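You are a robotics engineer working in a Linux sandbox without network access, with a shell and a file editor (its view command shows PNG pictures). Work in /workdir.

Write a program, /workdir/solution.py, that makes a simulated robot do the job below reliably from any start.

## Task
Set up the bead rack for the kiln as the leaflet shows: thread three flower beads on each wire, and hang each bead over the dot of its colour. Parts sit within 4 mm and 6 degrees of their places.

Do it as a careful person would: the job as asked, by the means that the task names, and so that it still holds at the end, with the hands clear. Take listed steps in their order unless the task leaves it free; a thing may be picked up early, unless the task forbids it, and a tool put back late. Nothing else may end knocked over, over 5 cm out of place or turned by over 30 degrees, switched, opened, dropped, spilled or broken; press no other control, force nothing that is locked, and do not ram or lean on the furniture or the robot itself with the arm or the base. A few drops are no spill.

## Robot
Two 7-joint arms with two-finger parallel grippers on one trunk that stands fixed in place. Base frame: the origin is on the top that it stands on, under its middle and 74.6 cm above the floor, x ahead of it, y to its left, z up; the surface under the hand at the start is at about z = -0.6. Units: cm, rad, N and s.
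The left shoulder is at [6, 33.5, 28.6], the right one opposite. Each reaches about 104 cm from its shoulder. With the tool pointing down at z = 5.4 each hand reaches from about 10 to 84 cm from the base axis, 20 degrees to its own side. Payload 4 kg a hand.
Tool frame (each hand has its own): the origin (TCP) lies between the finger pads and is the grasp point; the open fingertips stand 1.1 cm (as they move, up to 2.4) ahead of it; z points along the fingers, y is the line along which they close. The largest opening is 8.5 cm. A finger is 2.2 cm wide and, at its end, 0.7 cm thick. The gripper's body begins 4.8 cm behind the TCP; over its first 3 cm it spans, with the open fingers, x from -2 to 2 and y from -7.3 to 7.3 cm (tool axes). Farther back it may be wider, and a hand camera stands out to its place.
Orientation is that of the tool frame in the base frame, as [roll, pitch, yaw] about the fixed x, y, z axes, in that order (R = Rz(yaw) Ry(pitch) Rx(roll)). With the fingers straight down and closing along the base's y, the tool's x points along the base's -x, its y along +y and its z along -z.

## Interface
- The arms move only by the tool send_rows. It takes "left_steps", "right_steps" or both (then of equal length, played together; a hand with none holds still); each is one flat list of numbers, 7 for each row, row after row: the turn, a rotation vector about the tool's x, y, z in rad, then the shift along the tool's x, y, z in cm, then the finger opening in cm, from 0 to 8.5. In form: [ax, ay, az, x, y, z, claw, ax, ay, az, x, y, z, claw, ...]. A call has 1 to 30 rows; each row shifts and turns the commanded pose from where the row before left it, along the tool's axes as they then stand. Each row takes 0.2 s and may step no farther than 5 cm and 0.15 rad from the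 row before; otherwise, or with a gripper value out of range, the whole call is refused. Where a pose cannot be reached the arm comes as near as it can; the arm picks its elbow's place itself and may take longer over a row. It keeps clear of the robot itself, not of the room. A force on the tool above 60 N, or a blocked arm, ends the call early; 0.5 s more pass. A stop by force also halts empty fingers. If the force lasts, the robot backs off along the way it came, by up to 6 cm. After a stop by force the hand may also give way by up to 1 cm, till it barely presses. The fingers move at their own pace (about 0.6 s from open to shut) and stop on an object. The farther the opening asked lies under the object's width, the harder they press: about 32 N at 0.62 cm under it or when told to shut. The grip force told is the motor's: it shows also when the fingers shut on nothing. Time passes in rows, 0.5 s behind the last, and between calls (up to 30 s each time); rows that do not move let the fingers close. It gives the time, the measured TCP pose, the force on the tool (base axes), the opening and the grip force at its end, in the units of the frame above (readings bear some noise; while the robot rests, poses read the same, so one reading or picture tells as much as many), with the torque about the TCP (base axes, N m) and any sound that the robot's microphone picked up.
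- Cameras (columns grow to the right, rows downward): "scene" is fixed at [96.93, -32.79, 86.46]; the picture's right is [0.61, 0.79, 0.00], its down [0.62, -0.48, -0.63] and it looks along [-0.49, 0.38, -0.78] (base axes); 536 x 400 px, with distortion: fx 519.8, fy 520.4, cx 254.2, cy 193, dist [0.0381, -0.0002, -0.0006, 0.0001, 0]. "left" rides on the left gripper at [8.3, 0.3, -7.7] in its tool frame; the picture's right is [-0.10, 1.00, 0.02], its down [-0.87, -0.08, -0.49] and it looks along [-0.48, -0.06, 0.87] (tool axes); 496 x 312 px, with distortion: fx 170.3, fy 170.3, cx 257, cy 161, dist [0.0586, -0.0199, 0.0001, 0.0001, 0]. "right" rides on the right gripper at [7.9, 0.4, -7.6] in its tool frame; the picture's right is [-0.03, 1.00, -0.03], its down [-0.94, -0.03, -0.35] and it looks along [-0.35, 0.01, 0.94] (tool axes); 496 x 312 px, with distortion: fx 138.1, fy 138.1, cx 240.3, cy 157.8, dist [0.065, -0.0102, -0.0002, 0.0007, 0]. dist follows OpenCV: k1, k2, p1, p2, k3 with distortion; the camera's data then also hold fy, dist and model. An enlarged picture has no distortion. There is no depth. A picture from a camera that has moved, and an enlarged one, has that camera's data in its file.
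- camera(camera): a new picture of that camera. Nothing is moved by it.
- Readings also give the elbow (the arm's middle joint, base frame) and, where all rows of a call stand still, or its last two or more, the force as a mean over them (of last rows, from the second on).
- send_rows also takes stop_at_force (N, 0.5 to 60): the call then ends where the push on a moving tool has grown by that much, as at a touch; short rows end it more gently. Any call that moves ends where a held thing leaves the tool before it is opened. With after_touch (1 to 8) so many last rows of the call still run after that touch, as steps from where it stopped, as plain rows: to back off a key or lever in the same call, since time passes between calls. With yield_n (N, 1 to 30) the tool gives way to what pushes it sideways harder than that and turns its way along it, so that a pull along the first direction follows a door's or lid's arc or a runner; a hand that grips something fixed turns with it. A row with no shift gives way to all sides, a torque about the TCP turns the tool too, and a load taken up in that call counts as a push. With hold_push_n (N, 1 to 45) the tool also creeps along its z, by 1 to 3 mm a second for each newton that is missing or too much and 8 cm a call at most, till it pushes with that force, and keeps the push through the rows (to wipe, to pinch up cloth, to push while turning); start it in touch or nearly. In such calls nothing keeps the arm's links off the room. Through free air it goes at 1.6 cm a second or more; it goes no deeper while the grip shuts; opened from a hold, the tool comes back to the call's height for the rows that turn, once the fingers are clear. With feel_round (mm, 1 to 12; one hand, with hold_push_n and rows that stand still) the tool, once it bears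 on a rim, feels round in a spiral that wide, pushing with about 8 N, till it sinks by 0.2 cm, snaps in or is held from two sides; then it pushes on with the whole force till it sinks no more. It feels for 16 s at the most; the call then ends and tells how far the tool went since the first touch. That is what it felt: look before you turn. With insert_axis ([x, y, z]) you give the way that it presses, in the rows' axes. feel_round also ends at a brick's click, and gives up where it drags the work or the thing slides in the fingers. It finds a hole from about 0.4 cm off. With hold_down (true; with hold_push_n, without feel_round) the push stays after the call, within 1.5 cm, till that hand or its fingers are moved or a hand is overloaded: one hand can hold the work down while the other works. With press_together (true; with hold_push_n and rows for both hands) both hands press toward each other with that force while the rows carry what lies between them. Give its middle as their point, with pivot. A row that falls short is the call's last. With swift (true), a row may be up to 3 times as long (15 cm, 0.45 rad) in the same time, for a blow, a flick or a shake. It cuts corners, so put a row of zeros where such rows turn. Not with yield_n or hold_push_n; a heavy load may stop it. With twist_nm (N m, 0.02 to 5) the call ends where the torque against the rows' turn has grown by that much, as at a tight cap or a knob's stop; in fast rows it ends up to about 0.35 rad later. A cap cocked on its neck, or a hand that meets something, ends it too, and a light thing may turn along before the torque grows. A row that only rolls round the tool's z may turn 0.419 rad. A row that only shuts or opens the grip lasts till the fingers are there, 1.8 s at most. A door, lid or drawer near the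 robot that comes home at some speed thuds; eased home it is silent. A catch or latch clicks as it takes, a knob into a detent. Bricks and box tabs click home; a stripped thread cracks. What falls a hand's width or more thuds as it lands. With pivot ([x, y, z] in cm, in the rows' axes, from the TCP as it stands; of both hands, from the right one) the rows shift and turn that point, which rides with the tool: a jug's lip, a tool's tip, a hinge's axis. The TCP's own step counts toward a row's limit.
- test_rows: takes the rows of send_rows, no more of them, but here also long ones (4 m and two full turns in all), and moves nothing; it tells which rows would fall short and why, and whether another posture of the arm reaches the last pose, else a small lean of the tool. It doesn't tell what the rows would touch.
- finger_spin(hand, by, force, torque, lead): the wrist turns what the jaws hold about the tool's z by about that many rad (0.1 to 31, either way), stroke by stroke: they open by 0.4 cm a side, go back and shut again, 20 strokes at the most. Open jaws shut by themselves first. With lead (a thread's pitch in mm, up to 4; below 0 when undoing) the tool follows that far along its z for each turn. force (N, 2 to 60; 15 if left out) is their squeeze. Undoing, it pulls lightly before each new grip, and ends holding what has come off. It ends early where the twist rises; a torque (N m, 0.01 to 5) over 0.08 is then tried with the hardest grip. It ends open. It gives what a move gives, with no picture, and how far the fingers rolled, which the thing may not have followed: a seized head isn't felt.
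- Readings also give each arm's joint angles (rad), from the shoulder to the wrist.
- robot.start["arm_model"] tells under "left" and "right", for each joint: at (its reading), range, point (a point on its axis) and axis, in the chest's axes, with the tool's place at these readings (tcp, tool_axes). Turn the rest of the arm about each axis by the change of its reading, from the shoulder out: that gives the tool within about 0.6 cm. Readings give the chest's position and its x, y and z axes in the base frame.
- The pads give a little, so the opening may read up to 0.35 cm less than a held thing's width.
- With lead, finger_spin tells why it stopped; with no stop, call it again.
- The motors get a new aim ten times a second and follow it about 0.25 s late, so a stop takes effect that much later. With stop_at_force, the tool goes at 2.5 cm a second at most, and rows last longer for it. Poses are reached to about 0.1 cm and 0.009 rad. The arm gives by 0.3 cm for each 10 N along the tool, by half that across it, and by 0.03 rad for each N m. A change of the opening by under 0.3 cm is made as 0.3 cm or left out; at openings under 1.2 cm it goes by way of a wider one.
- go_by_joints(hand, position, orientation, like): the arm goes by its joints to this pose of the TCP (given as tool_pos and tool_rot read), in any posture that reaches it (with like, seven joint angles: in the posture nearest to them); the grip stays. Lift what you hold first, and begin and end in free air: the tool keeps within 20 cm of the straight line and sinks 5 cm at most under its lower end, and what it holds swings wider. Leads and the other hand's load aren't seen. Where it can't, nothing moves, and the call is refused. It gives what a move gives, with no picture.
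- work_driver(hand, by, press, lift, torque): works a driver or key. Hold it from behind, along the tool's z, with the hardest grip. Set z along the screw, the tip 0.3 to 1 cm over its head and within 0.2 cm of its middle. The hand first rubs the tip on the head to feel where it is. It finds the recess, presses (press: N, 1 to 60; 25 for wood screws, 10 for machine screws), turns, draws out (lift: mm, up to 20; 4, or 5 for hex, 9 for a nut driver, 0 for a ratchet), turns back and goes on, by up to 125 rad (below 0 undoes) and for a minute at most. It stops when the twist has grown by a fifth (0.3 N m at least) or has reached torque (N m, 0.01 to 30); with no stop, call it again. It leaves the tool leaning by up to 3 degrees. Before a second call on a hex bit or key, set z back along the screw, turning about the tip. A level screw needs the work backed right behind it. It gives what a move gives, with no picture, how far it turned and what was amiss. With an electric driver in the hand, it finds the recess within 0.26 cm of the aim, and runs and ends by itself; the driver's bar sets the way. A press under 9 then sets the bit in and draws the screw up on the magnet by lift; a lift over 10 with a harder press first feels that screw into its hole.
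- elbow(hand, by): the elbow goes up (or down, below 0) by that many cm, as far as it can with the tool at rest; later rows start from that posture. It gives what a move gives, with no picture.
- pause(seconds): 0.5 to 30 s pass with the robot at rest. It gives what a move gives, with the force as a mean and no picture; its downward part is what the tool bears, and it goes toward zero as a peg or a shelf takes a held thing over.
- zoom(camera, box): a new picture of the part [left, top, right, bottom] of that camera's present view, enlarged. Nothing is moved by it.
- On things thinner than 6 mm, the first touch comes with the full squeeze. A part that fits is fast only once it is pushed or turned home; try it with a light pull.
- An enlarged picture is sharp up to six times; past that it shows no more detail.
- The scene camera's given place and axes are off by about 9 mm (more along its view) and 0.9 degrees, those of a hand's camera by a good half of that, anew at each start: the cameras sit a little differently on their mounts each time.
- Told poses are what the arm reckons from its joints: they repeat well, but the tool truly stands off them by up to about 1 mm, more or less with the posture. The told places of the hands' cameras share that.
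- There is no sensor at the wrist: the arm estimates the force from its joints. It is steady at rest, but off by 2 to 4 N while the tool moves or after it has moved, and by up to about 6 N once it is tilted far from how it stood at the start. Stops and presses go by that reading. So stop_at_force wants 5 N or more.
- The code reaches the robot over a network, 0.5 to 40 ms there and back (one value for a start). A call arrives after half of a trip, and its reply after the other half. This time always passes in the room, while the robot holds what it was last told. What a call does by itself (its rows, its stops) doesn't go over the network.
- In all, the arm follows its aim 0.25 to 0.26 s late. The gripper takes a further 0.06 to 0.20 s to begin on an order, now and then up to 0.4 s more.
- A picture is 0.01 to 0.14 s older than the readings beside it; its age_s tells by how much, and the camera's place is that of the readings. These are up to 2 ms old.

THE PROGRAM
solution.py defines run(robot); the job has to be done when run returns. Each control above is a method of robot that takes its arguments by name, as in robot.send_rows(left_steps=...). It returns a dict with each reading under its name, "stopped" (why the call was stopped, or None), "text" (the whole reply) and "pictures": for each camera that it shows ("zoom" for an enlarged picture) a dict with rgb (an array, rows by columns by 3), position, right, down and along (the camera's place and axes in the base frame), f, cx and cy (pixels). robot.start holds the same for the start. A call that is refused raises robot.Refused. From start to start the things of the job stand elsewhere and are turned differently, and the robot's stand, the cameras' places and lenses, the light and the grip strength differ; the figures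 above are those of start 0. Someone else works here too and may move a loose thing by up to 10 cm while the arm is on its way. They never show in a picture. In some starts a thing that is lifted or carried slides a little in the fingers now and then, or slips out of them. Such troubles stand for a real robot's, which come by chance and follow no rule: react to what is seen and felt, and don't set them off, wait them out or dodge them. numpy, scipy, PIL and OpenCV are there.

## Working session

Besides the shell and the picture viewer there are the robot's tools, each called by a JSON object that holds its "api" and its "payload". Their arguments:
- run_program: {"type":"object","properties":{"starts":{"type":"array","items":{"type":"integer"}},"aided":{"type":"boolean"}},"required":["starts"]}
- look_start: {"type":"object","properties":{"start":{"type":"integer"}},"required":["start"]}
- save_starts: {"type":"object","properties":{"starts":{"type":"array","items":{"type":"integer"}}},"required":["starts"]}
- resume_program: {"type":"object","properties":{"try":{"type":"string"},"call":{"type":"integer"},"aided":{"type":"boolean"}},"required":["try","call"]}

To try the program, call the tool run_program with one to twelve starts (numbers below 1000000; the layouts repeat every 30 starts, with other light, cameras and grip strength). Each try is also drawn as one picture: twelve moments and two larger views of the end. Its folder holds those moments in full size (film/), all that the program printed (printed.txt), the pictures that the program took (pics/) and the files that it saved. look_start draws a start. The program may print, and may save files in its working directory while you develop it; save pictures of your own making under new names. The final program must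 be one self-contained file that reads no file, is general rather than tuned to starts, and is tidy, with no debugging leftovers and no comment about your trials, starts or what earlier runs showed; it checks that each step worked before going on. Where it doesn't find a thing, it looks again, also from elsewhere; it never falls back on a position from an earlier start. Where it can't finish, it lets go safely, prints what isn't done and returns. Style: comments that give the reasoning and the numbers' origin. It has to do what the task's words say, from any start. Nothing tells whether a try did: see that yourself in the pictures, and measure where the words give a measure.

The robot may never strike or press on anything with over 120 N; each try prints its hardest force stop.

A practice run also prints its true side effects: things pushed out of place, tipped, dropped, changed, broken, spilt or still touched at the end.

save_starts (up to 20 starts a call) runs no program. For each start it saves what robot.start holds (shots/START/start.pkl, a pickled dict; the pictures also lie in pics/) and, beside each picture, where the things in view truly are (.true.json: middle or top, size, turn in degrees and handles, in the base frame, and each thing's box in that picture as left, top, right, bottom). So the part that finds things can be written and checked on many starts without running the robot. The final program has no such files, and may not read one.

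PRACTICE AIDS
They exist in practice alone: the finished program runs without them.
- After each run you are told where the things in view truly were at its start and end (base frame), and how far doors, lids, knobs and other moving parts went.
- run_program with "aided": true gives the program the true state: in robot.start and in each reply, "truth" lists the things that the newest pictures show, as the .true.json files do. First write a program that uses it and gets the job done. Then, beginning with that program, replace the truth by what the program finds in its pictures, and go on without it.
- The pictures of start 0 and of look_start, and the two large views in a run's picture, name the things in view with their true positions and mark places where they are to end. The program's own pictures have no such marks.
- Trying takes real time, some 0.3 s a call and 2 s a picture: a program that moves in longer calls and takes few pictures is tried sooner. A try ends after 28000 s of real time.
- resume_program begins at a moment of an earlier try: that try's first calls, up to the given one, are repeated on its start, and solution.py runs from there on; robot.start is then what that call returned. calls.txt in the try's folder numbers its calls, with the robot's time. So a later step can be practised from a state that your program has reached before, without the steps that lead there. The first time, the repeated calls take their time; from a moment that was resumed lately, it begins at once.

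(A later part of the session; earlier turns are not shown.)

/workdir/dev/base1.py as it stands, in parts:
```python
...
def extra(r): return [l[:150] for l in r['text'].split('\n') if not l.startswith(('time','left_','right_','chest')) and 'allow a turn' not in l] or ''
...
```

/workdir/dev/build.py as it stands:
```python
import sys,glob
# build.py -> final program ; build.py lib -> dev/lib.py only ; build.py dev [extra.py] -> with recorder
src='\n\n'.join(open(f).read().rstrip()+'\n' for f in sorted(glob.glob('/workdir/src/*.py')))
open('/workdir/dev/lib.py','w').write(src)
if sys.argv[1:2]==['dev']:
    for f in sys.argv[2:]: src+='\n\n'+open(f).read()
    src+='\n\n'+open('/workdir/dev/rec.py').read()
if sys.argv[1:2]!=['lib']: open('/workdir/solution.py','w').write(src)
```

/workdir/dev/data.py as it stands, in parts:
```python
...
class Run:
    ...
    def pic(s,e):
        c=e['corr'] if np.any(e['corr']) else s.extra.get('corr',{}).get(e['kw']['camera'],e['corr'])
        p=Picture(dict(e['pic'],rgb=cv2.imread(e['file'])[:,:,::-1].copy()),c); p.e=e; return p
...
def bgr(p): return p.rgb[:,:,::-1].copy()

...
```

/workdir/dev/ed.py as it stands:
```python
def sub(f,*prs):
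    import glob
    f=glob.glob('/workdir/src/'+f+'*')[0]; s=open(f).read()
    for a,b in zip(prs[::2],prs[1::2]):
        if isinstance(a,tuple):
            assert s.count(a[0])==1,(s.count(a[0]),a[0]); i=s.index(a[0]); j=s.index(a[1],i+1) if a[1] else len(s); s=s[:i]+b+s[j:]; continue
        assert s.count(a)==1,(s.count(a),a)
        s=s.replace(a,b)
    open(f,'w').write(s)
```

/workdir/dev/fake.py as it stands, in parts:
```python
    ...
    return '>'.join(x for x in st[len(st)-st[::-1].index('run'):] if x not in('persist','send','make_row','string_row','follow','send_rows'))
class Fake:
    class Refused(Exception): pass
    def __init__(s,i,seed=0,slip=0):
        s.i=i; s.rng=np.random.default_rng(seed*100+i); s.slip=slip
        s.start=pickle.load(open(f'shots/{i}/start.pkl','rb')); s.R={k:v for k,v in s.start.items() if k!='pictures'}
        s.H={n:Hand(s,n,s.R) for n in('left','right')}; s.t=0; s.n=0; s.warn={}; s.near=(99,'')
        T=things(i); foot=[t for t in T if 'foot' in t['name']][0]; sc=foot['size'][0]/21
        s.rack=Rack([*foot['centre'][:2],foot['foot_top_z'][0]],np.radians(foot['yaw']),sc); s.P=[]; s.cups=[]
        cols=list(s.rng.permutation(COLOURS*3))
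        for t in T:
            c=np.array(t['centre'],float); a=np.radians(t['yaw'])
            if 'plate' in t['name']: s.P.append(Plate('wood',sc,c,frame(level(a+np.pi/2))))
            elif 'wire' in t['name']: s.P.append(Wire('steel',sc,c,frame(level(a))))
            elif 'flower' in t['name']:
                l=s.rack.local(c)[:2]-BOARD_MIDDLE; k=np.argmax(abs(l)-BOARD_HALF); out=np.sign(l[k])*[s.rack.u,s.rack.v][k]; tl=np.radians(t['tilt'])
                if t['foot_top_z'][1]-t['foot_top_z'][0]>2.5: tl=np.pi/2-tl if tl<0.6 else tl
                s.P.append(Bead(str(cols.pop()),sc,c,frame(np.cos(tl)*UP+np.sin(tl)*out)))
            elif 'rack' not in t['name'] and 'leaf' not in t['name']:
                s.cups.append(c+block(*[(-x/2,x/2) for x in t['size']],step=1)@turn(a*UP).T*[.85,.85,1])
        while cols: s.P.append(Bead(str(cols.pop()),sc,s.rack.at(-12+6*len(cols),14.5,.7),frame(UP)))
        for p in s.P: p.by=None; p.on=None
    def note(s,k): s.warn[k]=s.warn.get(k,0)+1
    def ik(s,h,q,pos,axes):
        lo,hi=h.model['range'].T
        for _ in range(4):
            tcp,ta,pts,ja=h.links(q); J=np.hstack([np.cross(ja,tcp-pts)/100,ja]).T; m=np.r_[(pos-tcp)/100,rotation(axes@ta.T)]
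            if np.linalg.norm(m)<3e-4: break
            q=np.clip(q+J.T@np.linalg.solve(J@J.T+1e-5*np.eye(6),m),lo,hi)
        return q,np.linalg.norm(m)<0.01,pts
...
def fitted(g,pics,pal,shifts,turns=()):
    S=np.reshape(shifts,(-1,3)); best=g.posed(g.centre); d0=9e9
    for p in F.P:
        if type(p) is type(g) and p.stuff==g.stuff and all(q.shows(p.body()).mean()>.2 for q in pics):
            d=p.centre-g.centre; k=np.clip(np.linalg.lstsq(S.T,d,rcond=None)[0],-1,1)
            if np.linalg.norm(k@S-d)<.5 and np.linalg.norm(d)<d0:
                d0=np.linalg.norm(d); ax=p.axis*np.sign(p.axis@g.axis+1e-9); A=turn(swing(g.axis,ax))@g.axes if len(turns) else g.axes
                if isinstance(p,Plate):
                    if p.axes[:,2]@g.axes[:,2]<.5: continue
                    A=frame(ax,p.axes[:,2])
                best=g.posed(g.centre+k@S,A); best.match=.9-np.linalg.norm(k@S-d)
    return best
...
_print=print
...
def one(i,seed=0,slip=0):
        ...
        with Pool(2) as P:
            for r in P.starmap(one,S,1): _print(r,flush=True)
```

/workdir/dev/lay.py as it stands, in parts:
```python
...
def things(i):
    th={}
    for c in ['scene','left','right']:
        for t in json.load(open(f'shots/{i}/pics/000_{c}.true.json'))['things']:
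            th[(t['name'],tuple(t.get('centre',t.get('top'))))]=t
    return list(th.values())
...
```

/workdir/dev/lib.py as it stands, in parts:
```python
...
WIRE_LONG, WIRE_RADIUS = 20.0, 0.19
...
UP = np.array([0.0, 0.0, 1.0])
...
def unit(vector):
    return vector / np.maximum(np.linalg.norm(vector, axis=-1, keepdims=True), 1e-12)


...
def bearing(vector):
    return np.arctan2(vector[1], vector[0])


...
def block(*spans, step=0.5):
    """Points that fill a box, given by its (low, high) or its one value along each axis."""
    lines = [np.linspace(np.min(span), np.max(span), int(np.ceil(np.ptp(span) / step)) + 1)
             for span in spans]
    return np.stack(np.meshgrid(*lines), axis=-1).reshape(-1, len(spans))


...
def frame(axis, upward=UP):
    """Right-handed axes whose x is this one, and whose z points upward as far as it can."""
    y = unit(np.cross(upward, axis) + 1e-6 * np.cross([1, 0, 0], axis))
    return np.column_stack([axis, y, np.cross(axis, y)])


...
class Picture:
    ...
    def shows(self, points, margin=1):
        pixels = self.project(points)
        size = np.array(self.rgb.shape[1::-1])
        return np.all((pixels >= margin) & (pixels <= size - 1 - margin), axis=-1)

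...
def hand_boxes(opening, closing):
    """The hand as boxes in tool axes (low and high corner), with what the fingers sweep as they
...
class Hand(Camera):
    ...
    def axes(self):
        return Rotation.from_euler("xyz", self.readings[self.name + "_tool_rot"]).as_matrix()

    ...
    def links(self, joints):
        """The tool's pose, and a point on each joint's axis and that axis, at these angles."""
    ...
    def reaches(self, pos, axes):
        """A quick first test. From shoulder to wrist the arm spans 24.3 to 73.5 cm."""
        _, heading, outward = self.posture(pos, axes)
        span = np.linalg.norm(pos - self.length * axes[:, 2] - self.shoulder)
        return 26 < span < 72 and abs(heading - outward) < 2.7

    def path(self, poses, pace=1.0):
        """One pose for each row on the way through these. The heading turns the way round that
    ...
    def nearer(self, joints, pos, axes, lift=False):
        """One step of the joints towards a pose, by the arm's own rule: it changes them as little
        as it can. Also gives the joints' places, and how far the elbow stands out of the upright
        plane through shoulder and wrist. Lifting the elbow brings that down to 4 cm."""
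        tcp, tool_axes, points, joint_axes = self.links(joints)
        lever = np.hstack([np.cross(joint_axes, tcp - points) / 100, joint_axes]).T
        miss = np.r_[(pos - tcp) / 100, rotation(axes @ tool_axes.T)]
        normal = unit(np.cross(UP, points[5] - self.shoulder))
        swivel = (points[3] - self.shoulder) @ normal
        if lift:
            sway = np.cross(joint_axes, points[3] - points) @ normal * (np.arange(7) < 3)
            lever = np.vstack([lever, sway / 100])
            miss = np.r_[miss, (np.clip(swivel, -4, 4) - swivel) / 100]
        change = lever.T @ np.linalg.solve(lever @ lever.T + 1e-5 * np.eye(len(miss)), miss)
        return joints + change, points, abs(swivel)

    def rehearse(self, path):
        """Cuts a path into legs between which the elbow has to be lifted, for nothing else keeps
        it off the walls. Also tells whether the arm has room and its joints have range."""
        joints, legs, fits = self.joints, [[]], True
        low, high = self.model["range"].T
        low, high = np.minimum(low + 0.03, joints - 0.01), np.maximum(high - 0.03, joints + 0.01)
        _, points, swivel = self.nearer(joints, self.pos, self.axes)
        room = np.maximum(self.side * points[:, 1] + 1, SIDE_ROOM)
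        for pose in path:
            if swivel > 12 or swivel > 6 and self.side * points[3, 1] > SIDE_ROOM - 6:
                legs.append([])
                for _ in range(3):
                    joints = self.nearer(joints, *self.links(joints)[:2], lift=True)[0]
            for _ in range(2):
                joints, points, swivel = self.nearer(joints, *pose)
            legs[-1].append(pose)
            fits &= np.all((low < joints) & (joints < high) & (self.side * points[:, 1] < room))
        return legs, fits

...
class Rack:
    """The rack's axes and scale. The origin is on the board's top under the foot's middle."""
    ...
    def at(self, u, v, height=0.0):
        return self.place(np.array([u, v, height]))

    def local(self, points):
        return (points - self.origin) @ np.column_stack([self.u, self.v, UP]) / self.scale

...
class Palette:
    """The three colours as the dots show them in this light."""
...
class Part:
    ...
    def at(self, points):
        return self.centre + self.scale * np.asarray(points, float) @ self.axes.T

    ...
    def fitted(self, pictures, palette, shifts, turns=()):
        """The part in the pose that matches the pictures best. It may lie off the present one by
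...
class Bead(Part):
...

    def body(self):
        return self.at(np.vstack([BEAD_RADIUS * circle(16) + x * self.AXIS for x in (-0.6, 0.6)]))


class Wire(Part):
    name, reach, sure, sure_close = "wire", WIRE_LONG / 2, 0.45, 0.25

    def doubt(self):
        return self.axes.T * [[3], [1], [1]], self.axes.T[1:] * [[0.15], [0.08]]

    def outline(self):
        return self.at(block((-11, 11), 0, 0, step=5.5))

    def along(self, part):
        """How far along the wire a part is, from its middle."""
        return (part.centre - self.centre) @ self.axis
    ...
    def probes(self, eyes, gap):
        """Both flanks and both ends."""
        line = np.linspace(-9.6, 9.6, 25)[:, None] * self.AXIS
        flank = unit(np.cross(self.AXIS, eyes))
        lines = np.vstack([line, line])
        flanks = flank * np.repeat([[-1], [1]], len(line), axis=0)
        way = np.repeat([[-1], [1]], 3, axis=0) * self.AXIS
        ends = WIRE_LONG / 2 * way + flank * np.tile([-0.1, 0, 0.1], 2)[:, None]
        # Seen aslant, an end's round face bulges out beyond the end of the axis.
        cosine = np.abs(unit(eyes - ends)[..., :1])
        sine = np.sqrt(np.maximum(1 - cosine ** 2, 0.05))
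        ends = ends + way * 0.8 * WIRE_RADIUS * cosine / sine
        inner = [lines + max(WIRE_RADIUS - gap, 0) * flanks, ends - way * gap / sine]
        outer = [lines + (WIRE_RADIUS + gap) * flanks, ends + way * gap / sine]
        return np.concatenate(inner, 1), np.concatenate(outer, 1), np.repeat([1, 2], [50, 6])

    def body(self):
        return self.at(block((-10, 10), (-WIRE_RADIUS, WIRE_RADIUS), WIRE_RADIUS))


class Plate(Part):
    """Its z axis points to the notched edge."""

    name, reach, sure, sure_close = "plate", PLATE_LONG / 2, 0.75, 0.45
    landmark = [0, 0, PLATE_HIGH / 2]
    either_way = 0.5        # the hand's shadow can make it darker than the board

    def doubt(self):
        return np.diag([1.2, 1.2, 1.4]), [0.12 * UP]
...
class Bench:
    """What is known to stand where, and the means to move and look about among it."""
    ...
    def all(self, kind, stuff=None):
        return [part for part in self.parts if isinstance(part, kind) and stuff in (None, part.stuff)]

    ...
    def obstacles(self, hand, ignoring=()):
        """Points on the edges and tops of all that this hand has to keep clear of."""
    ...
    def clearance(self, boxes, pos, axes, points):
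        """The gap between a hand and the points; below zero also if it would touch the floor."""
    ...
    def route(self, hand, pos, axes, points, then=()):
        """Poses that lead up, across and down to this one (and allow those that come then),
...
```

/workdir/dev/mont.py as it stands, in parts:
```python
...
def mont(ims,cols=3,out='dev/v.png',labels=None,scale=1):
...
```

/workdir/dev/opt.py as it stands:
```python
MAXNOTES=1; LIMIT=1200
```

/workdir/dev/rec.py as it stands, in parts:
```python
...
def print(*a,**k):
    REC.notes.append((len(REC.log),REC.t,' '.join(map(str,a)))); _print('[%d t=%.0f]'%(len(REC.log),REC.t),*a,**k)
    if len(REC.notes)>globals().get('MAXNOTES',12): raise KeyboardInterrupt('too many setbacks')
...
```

View /workdir/dev/v.png

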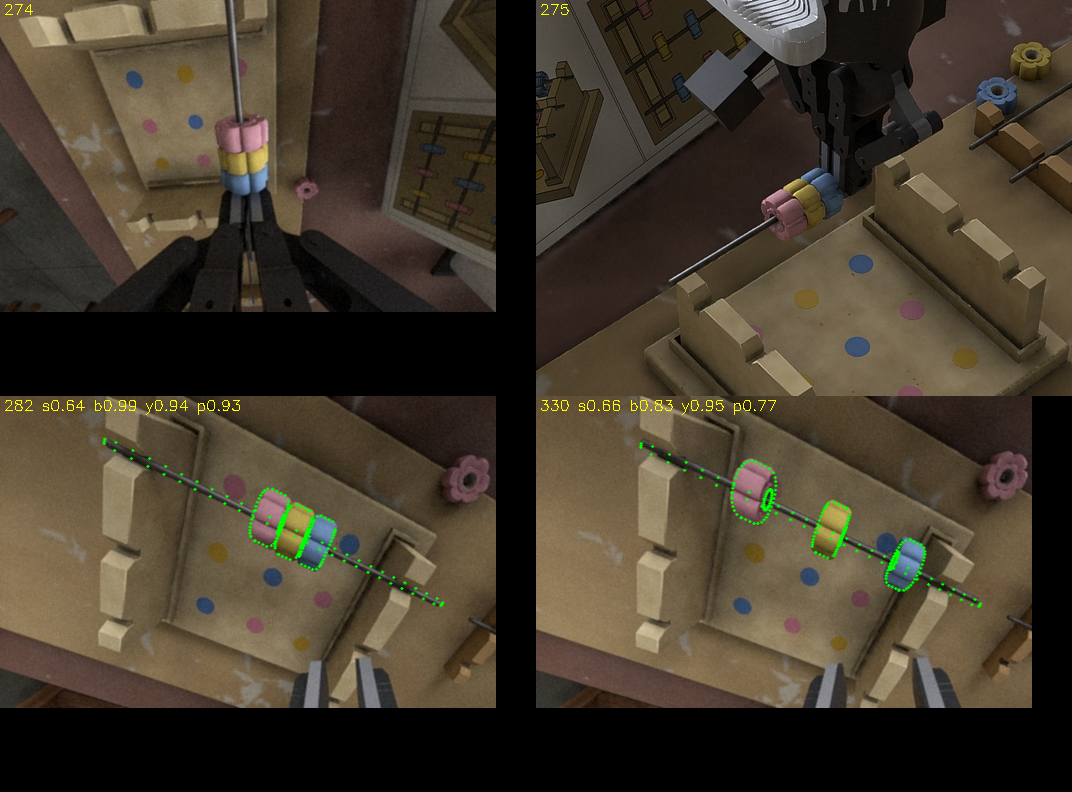

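```bash
cd /workdir
cat > /tmp/e.py <<'EOF'
import sys; sys.path.insert(0,'dev')
from ed import sub
sub('30',('''        """Both flanks and both ends."""''','''    def body(self):
        return self.at(block((-10, 10)'''),'''        """The flanks and the ends, which are half balls."""
        line = np.linspace(self.shown_from, 9.6, 25)[:, None] * self.AXIS
        flank = unit(np.cross(self.AXIS, eyes))
        way = np.repeat([[-1], [1]], 3, axis=0) * self.AXIS
        balls = (WIRE_LONG / 2 - WIRE_RADIUS) * way
        sight = unit(eyes - balls)
        onward = unit(np.cross(np.cross(sight, way), sight))
        out = np.hstack([flank * np.repeat([[-1], [1]], 25, axis=0),
                         unit(onward + flank * np.tile([-0.5, 0, 0.5], 2)[:, None])])
        core = np.vstack([line, line, balls])
        weight = np.repeat([1, 2], [50, 6]) * (core[:, 0] > self.shown_from - 1)
        return core + max(WIRE_RADIUS - gap, 0) * out, core + (WIRE_RADIUS + gap) * out, weight

''',
'''"wire", WIRE_LONG / 2, 0.45, 0.25
''','''"wire", WIRE_LONG / 2, 0.45, 0.25
    shown_from = -9.6
''',
'''class Plate(Part):''','''class Tip(Wire):
    """A wire of which only the front third shows, ahead of fingers and beads."""

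    shown_from = 3.5


class Plate(Part):''')
EOF
python3 /tmp/e.py; python3 dev/build.py lib; cat > /tmp/d.py <<'EOF'
import sys; sys.path.insert(0,'dev')
from show import *
def tool(r,i,h):
    for e in r.log[:i][::-1]:
        if h+'_tool_pos' in e: return np.array(e[h+'_tool_pos']),Rotation.from_euler('xyz',e[h+'_tool_rot']).as_matrix()
def tr(e,name,c):
    T=[np.array(t['centre']) for t in e.get('truth',[]) if name in t['name']]
    return min(T,key=lambda x:np.linalg.norm(x-c)) if T else c*np.nan
ims=[]
for n in ('016_start4','016_start0'):
    r=Run(n); pal=Palette.__new__(Palette); pal.__dict__=r.extra['pal']; last=None
    for f in r.extra['fits']:
        if 'thread' not in f['stack'] or f['a'][0]!='Wire': continue
        e=r.log[f['i']-1]; p=r.pic(e); P,A=tool(r,f['i'],'left'); s=r.rack.scale
        g=Tip('steel',s,P+A@[3.3*s,0,1.77],frame(A[:,0])); o=''
        for ew in (0,.8):
            Tip.either_way=ew
            b=g.fitted([p],pal,g.axes.T[::2]*[[3],[1]],[.2*A[:,1]]); o+=' tip %s mid %.2f m%.2f'%(((b.at([10,0,0])-P)@A)[::2],((b.centre-P)@A)[2],b.match)
        t=(tr(e,'wire',g.centre)-P)@A
        print(f['i'],'true tip x %.2f mid z %.2f'%(t[0]+10*s,t[2]),o)
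EOF
python3 /tmp/d.py
```

```text
308 true tip x 12.73 mid z 1.72  tip [12.86  1.77] mid 1.63 m0.83 tip [12.68  1.77] mid 1.68 m0.90
328 true tip x 12.74 mid z 1.68  tip [12.78  1.64] mid 1.53 m0.84 tip [12.84  1.63] mid 1.56 m0.92
337 true tip x 12.66 mid z 1.73  tip [12.5   1.68] mid 1.65 m0.92 tip [12.5   1.68] mid 1.66 m0.94
346 true tip x 12.69 mid z 1.75  tip [12.73  1.8 ] mid 1.80 m0.93 tip [12.73  1.81] mid 1.80 m0.95
357 true tip x 12.72 mid z 1.72  tip [11.35  1.66] mid 1.73 m0.94 tip [12.5   1.69] mid 1.67 m0.92
385 true tip x 12.75 mid z 1.71  tip [12.91  1.78] mid 1.68 m0.91 tip [12.93  1.79] mid 1.69 m0.93
394 true tip x 12.74 mid z 1.71  tip [10.17  1.62] mid 1.82 m0.92 tip [13.17  1.72] mid 1.64 m0.92
404 true tip x 12.71 mid z 1.75  tip [10.73  1.72] mid 1.78 m0.94 tip [12.68  1.76] mid 1.69 m0.94
413 true tip x 12.75 mid z 1.74  tip [10.15  1.78] mid 1.93 m0.93 tip [12.72  1.85] mid 1.81 m0.92
226 true tip x 12.26 mid z 1.80  tip [12.02  1.75] mid 1.72 m0.99 tip [12.02  1.75] mid 1.71 m0.99
243 true tip x 12.27 mid z 1.79  tip [12.01  1.82] mid 1.78 m1.00 tip [12.01  1.82] mid 1.79 m1.00
261 true tip x 12.26 mid z 1.77  tip [12.04  1.79] mid 1.78 m0.98 tip [12.04  1.79] mid 1.78 m0.98
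396 true tip x 12.30 mid z 1.76  tip [12.04  1.73] mid 1.69 m0.99 tip [12.03  1.73] mid 1.68 m0.99
406 true tip x 12.27 mid z 1.74  tip [12.    1.72] mid 1.73 m0.98 tip [12.01  1.72] mid 1.73 m0.98
415 true tip x 12.21 mid z 1.72  tip [11.99  1.71] mid 1.70 m0.99 tip [11.99  1.71] mid 1.71 m0.99
424 true tip x 12.19 mid z 1.71  tip [11.97  1.71] mid 1.72 m0.99 tip [11.97  1.71] mid 1.72 m0.99
451 true tip x 12.20 mid z 1.75  tip [11.9  1.7] mid 1.72 m0.99 tip [11.9  1.7] mid 1.72 m0.99
470 true tip x 12.21 mid z 1.76  tip [11.93  1.69] mid 1.71 m0.98 tip [11.93  1.7 ] mid 1.71 m0.98
488 true tip x 12.20 mid z 1.75  tip [11.89  1.68] mid 1.69 m0.99 tip [11.89  1.69] mid 1.70 m0.99
```

```bash
cd /workdir && python3 - <<'EOF'
s=open('dev/fake.py').read()
s=s.replace("""T=things(i); foot=[t for t in T if 'foot' in t['name']][0]; sc=foot['size'][0]/21
        s.rack=Rack([*foot['centre'][:2],foot['foot_top_z'][0]],np.radians(foot['yaw']),sc); s.P=[]; s.cups=[]""",
"""T=things(i); foot=sorted([t for t in T if 'rack' in t['name']],key=lambda t:t['size'][0])[0]; bd='board' in foot['name']; sc=foot['size'][0]/(84 if bd else 21)
        s.rack=Rack([*foot['centre'][:2],foot['foot_top_z'][0]],np.radians(foot['yaw']),sc); s.P=[]; s.cups=[]
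        if bd: s.rack.origin=s.rack.at(0,-2.5,1.2)""")
s=s.replace("""        while cols:""","""        for g in(-8,-4,0):
            c=s.rack.at(27,g,1.75)
            if not any(isinstance(p,Wire) and np.linalg.norm(p.centre-c)<2 for p in s.P): s.P.append(Wire('steel',sc,c,frame(-s.rack.u))); s.note('made wire')
        for u in(-14,-26,-20):
            c=s.rack.at(u,-4,3.3); pl=[p for p in s.P if isinstance(p,Plate)]
            if len(pl)<2 and all(np.linalg.norm(p.centre-c)>6 for p in pl): s.P.append(Plate('wood',sc,c,frame(s.rack.v))); s.note('made plate')
        while cols:""")
s=s.replace("for r in P.starmap(one,S,1): _print(r,flush=True)","for r in [P.apply_async(one,a) for a in S]: _print(r.get(),flush=True)")
s=s.replace("if type(p) is type(g) and","if isinstance(g,type(p)) and")
open('dev/fake.py','w').write(s)
EOF
time python3 dev/fake.py | cut -c1-420
```

```text
0 t=532 cpu=15 near=4.5 OK 
1 t=525 cpu=12 near=4.4 OK 
2 t=623 cpu=15 near=2.8 OK 
3 t=116 cpu=6 near=9.9 the left hand finds no way to where it is@string_row>take_wire>take>go 
4 t=528 cpu=12 near=2.7 OK 
5 t=573 cpu=14 near=(0.9, 'make_handy>lay_bead>go', 434) OK 
6 t=570 cpu=15 near=2.8 OK 
7 t=685 cpu=16 near=(2.4, 'make_handy>take>go', 504) OK 
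8 t=10 cpu=0 near=99 the right hand could not reach.@calibrate>park>follow>send 
9 t=485 cpu=11 near=4.5 OK 
10 t=330 cpu=169 near=23.2 a wood plate is nowhere to be seen.@find {'made wire': 3}
11 t=526 cpu=12 near=4.4 OK 
12 t=572 cpu=13 near=4.0 OK 
13 t=526 cpu=17 near=3.2 OK 
14 t=572 cpu=13 near=4.1 OK 
15 t=135 cpu=6 near=9.6 the left hand finds no way to where it is@string_row>take_wire>take>go 
16 t=614 cpu=142 near=12.3 a wood plate is nowhere to be seen.@find {'made wire': 3}
17 t=545 cpu=12 near=4.3 OK 
18 t=413 cpu=22 near=4.4 the right hand finds no way to where it i@string_row>make_handy>lay_bead>go |   File "/workdir/dev/lib.py", line 1517, in string_row
    choice = [min(((self.effort(bead), np.linalg.norm(bead.centre - self.rack.origin), bead)
              ~~~^^^^^^^^^^^^^^^^^^^^^^^^^^^^^^^^^^^^^^^^^^^^^^^^^^^^^^^^^^^^^^^^^^^^^^^^^^^
                   for bead in self.loose(colour)), key=lambda rated: rated[:2])
                   ^^^^^^^^^^^^^^^^^^^^^^^^^^^^^^^^^^^^^^^^^^^^^^^^^^^^^^^^^^^^^
ValueError: min() iterable argument is empty
 
19 t=564 cpu=14 near=4.3 OK 
20 t=11 cpu=3 near=99 the left hand could not reach.@calibrate>park>follow>send 
21 t=502 cpu=12 near=2.6 OK 
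22 t=498 cpu=11 near=(0.0, 'make_handy>lay_bead>go', 342) OK 
23 t=523 cpu=15 near=4.3 OK 
24 t=515 cpu=14 near=(1.4, 'make_handy>take>go', 376) OK 
25 t=380 cpu=187 near=14.6 a wood plate is nowhere to be seen.@find {'made wire': 3}
26 t=510 cpu=12 near=4.0 OK 
27 t=25 cpu=0 near=99 the right hand finds no way to where it i@take>go 
28 t=556 cpu=16 near=2.7 OK 
29 t=509 cpu=12 near=(1.5, 'make_handy>lay_bead>go', 351) OK 
real	8m3.247s
user	13m40.082s
sys	0m0.436s
```

```bash
cd /workdir && cat > dev/why.py <<'EOF'
# why.py START [nth NoWay] [seed slip]: reasons for a NoWay in the stand-in
import sys; sys.path.insert(0,'dev')
import fake; from fake import *
og=Bench.go; A=[a for a in sys.argv[1:] if a!='-v']; want=A[1] if len(A)>1 else ''
def go(s,hand,options,hover=0.0,boxes=None,ignoring=(),*a,**k):
    try: return og(s,hand,options,hover,boxes,ignoring,*a,**k)
    except NoWay:
        st='>'.join(x.name for x in traceback.extract_stack()[3:])
        if want not in st: raise
        pts=s.obstacles(hand,ignoring); B=hand_boxes(hand.asked,hand.asked) if boxes is None else boxes
        O=sorted(options,key=lambda o:o[0]); R=[o for o in O if hand.reaches(*o[1:])]; C=[o for o in R if s.clearance(B,*o[1:],pts)>.1]
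        print(st,hand.name,hand.pos,hand.joints,'options',len(O),'reach',len(R),'clear',len(C),'first',O and (O[0][1],s.board.local(O[0][1])))
        for c,pos,axes in (C or R or O)[:: max(1,len(C or R or O)//4)][:4]:
            q=hand.joints; path=hand.path([(np.r_[hand.pos[:2],max(14,hand.pos[2])],hand.axes),(np.r_[pos[:2],max(14,pos[2])],axes),(pos,axes)]); Q=[]
            for p,a in path: q,ok,P=fake.F.ik(hand,q,p,a); Q.append(q)
            l=((pts-pos)@axes)[:,None]; g=np.maximum(B[:,0]-l,l-B[:,1]).max(2); i,j=np.unravel_index(g.argmin(),g.shape)
            print('  ',pos,'z',axes[:,2],'hd %.1f'%bearing(axes[:,0]),'gap %.1f'%s.clearance(B,pos,axes,pts),'box',j,s.board.local(pts[i]),'qmax',np.abs(Q).max(0),ok,hand.rehearse(path)[1])
        raise KeyboardInterrupt
Bench.go=go
print(one(int(A[0]),*map(eval,A[2:])))
EOF
python3 - <<'EOF'
import sys; sys.path.insert(0,'dev')
from lay import things
for i in (10,16,25): print([(t['name'],t['centre'],t['yaw'],t['size']) for t in things(i) if 'rack' in t['name']])
import pickle
for i in (8,20):
    s=pickle.load(open(f'shots/{i}/start.pkl','rb')); print([(s[h+'_tool_pos'],s[h+'_tool_rot'],s[h+'_joint angles']) for h in('left','right')])
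EOF
(python3 dev/why.py 3; python3 dev/why.py 15 take_wire) & (python3 dev/why.py 27; python3 dev/why.py 18 lay_bead); wait; python3 dev/fake.py -v 8 | head -5;  python3 dev/fake.py -v 20 | head -3
```

```text
[('bead rack leaflet', [24.0, 19.0, 12.5], 89.0, [42.0, 19.3, 26.5])]
[('bead rack leaflet', [25.1, -25.6, 12.3], 126.0, [42.0, 19.3, 26.5]), ('bead rack board', [45.3, 2.7, 0.9], 133.0, [81.1, 29.0, 3.7])]
[('bead rack leaflet', [15.3, 6.5, 12.4], 95.0, [42.0, 19.3, 26.5])]
[([43.25, 15.71, 31.88], [-3.141, 0.002, -3.141], [-0.026, 0.307, -0.625, 1.517, 0.182, 1.375, 2.529]), ([46.23, -28.61, 26.57], [3.14, 0.002, 3.14], [-0.735, 0.738, -1.517, 1.653, 0.742, 1.471, 2.292])]
[([42.88, 33.48, 29.91], [3.14, 0.002, 3.14], [-2.241, -0.805, -1.281, 1.682, -0.771, 1.696, -2.189]), ([36.8, -7.89, 33.44], [3.14, 0.004, 3.14], [0.49, 0.218, -0.243, 1.531, 0.054, 1.396, 2.402])]
persist>seat_plate>take>go right [ 39.25 -27.29  14.2 ] [-0.06  0.33 -0.28  2.1   0.13  0.73  0.3 ] options 14 reach 7 clear 0 first (array([ 41.6 , -12.3 ,   7.45]), array([-16.95,  -4.17,   7.23]))
   [ 41.6  -12.3    7.45] z [ 0.  0. -1.] hd 0.6 gap 0.0 box 1 [-18.7   -1.78   5.96] qmax [0.34 0.59 0.3  2.1  0.24 0.83 0.3 ] True True
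   [ 41.67 -12.25   7.44] z [-0.12 -0.09 -0.99] hd 0.6 gap 0.0 box 1 [-18.7   -1.78   6.62] qmax [0.36 0.67 0.29 2.1  0.23 1.04 0.3 ] True True
   [ 41.53 -12.35   7.44] z [ 0.12  0.09 -0.99] hd 0.6 gap 0.0 box 1 [-18.7   -1.78   5.96] qmax [0.34 0.53 0.31 2.1  0.26 0.73 0.3 ] True True
   [ 41.73 -12.2    7.42] z [-0.24 -0.18 -0.96] hd 0.6 gap 0.0 box 1 [-18.7   -1.78   6.62] qmax [0.39 0.77 0.28 2.1  0.22 1.25 0.3 ] True True
27 t=17 cpu=0 near=99  
persist>make_row>string_row>take_wire>take>go left [44.   40.01 31.  ] [-0.16  0.2   0.03  1.63 -0.01  1.32  0.19] options 154 reach 33 clear 0 first (array([20.08, 13.96,  4.15]), array([30.37,  0.06,  3.59]))
   [20.27 13.78  4.13] z [-0.11  0.1  -0.99] hd -0.8 gap 0.0 box 3 [30.36  0.53  1.3 ] qmax [0.66 0.54 0.46 2.37 0.33 1.32 0.5 ] True True
   [20.64 13.44  3.98] z [-0.32  0.3  -0.9 ] hd -0.8 gap 0.0 box 3 [30.36  0.53  1.3 ] qmax [0.62 0.72 0.41 2.08 0.2  1.32 0.35] True True
   [21.06 13.05  3.98] z [-0.32  0.3  -0.9 ] hd -0.8 gap 0.0 box 3 [29.81  0.4   1.3 ] qmax [0.62 0.73 0.4  2.07 0.19 1.32 0.34] True True
   [18.79 15.16  4.13] z [-0.11  0.1  -0.99] hd -0.8 gap 0.0 box 0 [31.86 -0.87  1.3 ] qmax [0.67 0.53 0.48 2.43 0.34 1.32 0.54] True True
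3 t=107 cpu=3 near=9.9  
persist>make_row>string_row>take_wire>take>go left [ 53.3  -15.61  14.  ] [ 0.78  1.06 -0.08  0.65  0.07  1.44 -0.46] options 154 reach 47 clear 0 first (array([28.27, 12.28,  3.89]), array([30.34,  0.14,  3.66]))
   [28.27 12.28  3.89] z [ 0.  0. -1.] hd -0.9 gap 0.0 box 0 [31.17 -0.32  1.3 ] qmax [0.78 1.06 0.27 2.31 0.26 1.44 0.46] True True
   [27.75 12.93  3.89] z [ 0.  0. -1.] hd -0.9 gap 0.0 box 3 [31.64  1.21  1.3 ] qmax [0.78 1.06 0.27 2.34 0.26 1.44 0.46] True True
   [28.93 11.47  3.72] z [-0.27  0.34 -0.9 ] hd -0.9 gap 0.0 box 0 [30.1  -0.64  1.3 ] qmax [0.78 1.06 0.22 1.85 0.19 1.44 0.46] True True
   [27.04 13.8   3.89] z [ 0.  0. -1.] hd -0.9 gap 0.0 box 3 [31.64  1.21  1.3 ] qmax [0.78 1.06 0.27 2.37 0.27 1.44 0.46] True True
15 t=127 cpu=4 near=11.1  
persist>make_row>string_row>make_handy>lay_bead>go right [66.95 -3.53  3.42] [ 0.38  1.32 -0.22  0.42  0.14  1.54  2.59] options 600 reach 497 clear 280 first (array([53.54, -6.05,  3.88]), array([-10.42,   5.01,   3.08]))
   [ 50.25 -12.15   3.88] z [-0.48  0.04 -0.88] hd -0.1 gap 0.7 box 6 [-8.7   5.6   6.22] qmax [0.43 1.32 0.25 1.14 0.37 1.88 2.61] True True
   [ 51.93 -24.51   3.88] z [-0.39  0.27 -0.88] hd -0.6 gap 2.0 box 4 [-21.11   6.07   0.1 ] qmax [0.41 1.32 0.38 1.34 0.55 1.88 2.61] True True
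   [ 50.91 -24.98   3.88] z [ 0.04  0.48 -0.88] hd -1.7 gap 2.0 box 0 [-21.44   7.13   0.1 ] qmax [0.41 1.32 0.5  1.89 1.09 1.88 2.61] True True
   [42.96 -9.58  3.88] z [ 0.27  0.39 -0.88] hd -2.2 gap 0.5 box 7 [-24.   -17.     5.79] qmax [0.75 1.32 0.48 2.34 2.06 1.88 2.61] True True
18 t=413 cpu=17 near=4.4  
5 l survey>calibrate>park 24 [44.02 40.02 31.  ] o8.5 [-0.18  0.2   0.01  1.63 -0.    1.32  0.19] 
7 r survey>calibrate>park 24 [ 46.23 -28.61  26.57] o8.5 [-3.51  0.26 -3.56  1.66 -0.02  1.14  3.11] out of reach
*** the right hand could not reach.@calibrate>park>follow>send
8 r recover>grip 1 [ 46.23 -28.61  26.57] o8.5 [-3.51  0.26 -3.56  1.66 -0.02  1.14  3.11] out of reach
8 r survey>calibrate>park 23 [ 46.23 -28.61  26.57] o8.5 [-3.51  0.26 -3.56  1.66 -0.02  1.14  3.11] out of reach
2 l survey>calibrate>park 1 [42.88 33.48 29.91] o8.5 [ -0.07   7.79 -20.33   4.13 -70.46  -4.3  -54.79] out of reach
*** the left hand could not reach.@calibrate>park>follow>send
2 r recover>grip 1 [36.8  -7.89 33.44] o8.5 [ 0.49  0.22 -0.24  1.53  0.05  1.4   2.4 ] 
```

```bash
cd /workdir && cat > /tmp/e.py <<'EOF'
import sys; sys.path.insert(0,'dev')
from ed import sub
sub('15','''            miss = np.r_[miss, (np.clip(swivel, -4, 4) - swivel) / 100]
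''','''            miss = np.r_[miss, (np.clip(swivel, -4, 4) - swivel) / 100]
''','''        return joints + change, points''','''        return joints + change / max(1, np.abs(change).max() / 0.3), points''',
'''                for _ in range(3):
                    joints = self.nearer(joints, *self.links(joints)[:2], lift=True)[0]
''','''                resting = self.links(joints)[:2]
                for _ in range(10):
                    joints = self.nearer(joints, *resting, lift=True)[0]
''')
s=open('dev/fake.py').read()
s=s.replace("""T=things(i); foot=sorted([t for t in T if 'rack' in t['name']]""","""T=things(i); T=full(i) or T; foot=sorted([t for t in T if 'rack' in t['name'] and 'leaf' not in t['name']]""")
s=s.replace("class Fake:","""def full(i):
    import glob
    for d in sorted(glob.glob(f'runs/*_start{i}'))[::-1]:
        L=pickle.load(open(d+'/log.pkl','rb')); T=things(i)
        for e in L['log'][:50]:
            for t in e.get('truth',[]):
                if 'centre' in t and not any(t['name']==o['name'] and np.linalg.norm(np.subtract(t['centre'],o['centre']))<1 for o in T): T.append(t)
        if any('foot' in t['name'] for t in T): return T
class Fake:""")
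open('dev/fake.py','w').write(s)
s=open('dev/why.py').read()
s=s.replace("        raise KeyboardInterrupt","""            cf=hand.can_follow; got=[]
            hand.can_follow=lambda p:(got.append((hand.rehearse(p)[1],cf(p))),False)[1]; s.route(hand,pos+hover*UP,axes,pts,[(pos,axes)]); del hand.can_follow; print('      rehearse,test',np.array(got,int).tolist())
        raise KeyboardInterrupt""")
open('dev/why.py','w').write(s)
EOF
python3 /tmp/e.py; python3 dev/build.py dev dev/opt.py; python3 dev/why.py 18 lay_bead | grep -v box & python3 dev/fake.py 8 20 16 25 | cut -c1-300; wait
```

```text
persist>make_row>string_row>make_handy>lay_bead>go right [66.95 -3.53  3.42] [ 0.37  1.33 -0.25  0.42  0.17  1.54  2.59] options 600 reach 497 clear 280 first (array([53.54, -6.05,  3.88]), array([-10.42,   5.01,   3.08]))
      rehearse,test [[0, 0], [0, 0], [0, 0]]
      rehearse,test [[0, 0], [0, 0], [0, 0]]
      rehearse,test [[0, 0], [0, 0], [0, 0]]
      rehearse,test [[0, 0], [0, 0], [0, 0]]
18 t=413 cpu=19 near=4.4  
8 t=520 cpu=14 near=4.4 OK 
20 t=71 cpu=1 near=12.6 the left hand could not reach.@calibrate>park>follow>send | the left hand could not reach.@string_row>find>search>inspect>look>go>park>follow>send 
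16 t=451 cpu=14 near=(1.0, 'thread>grip', 134) a pink bead cannot be gripped where it li@string_row>make_handy 
25 t=526 cpu=11 near=(-0.2, 'make_handy>lay_bead>inspect>look>go', 257) OK 
```

```bash
cd /workdir
cat > /tmp/d.py <<'EOF'
import sys; sys.path.insert(0,'dev')
from show import *
r=Run('013_start4'); X=np.array([47.8,-14.6,1.75]); ims=[];L=[]; eyes=[]
for e in r.z:
    if 100<e['i']<260 and 'file' in e:
        p=r.pic(e)
        if p.shows(X+block((-7,7),(-3,3),0,step=7)).all() and all(np.linalg.norm(p.eye-x)>3 for x in eyes):
            eyes.append(p.eye); ims.append(bgr(p)); L.append('%d %s'%(e['i'],p.eye.round(0)))
print(len(ims),len(r.z),sum('file' in e for e in r.z))
mont(ims[:6],3,labels=L)
EOF
python3 /tmp/d.py
```

```text
5 203 203
```

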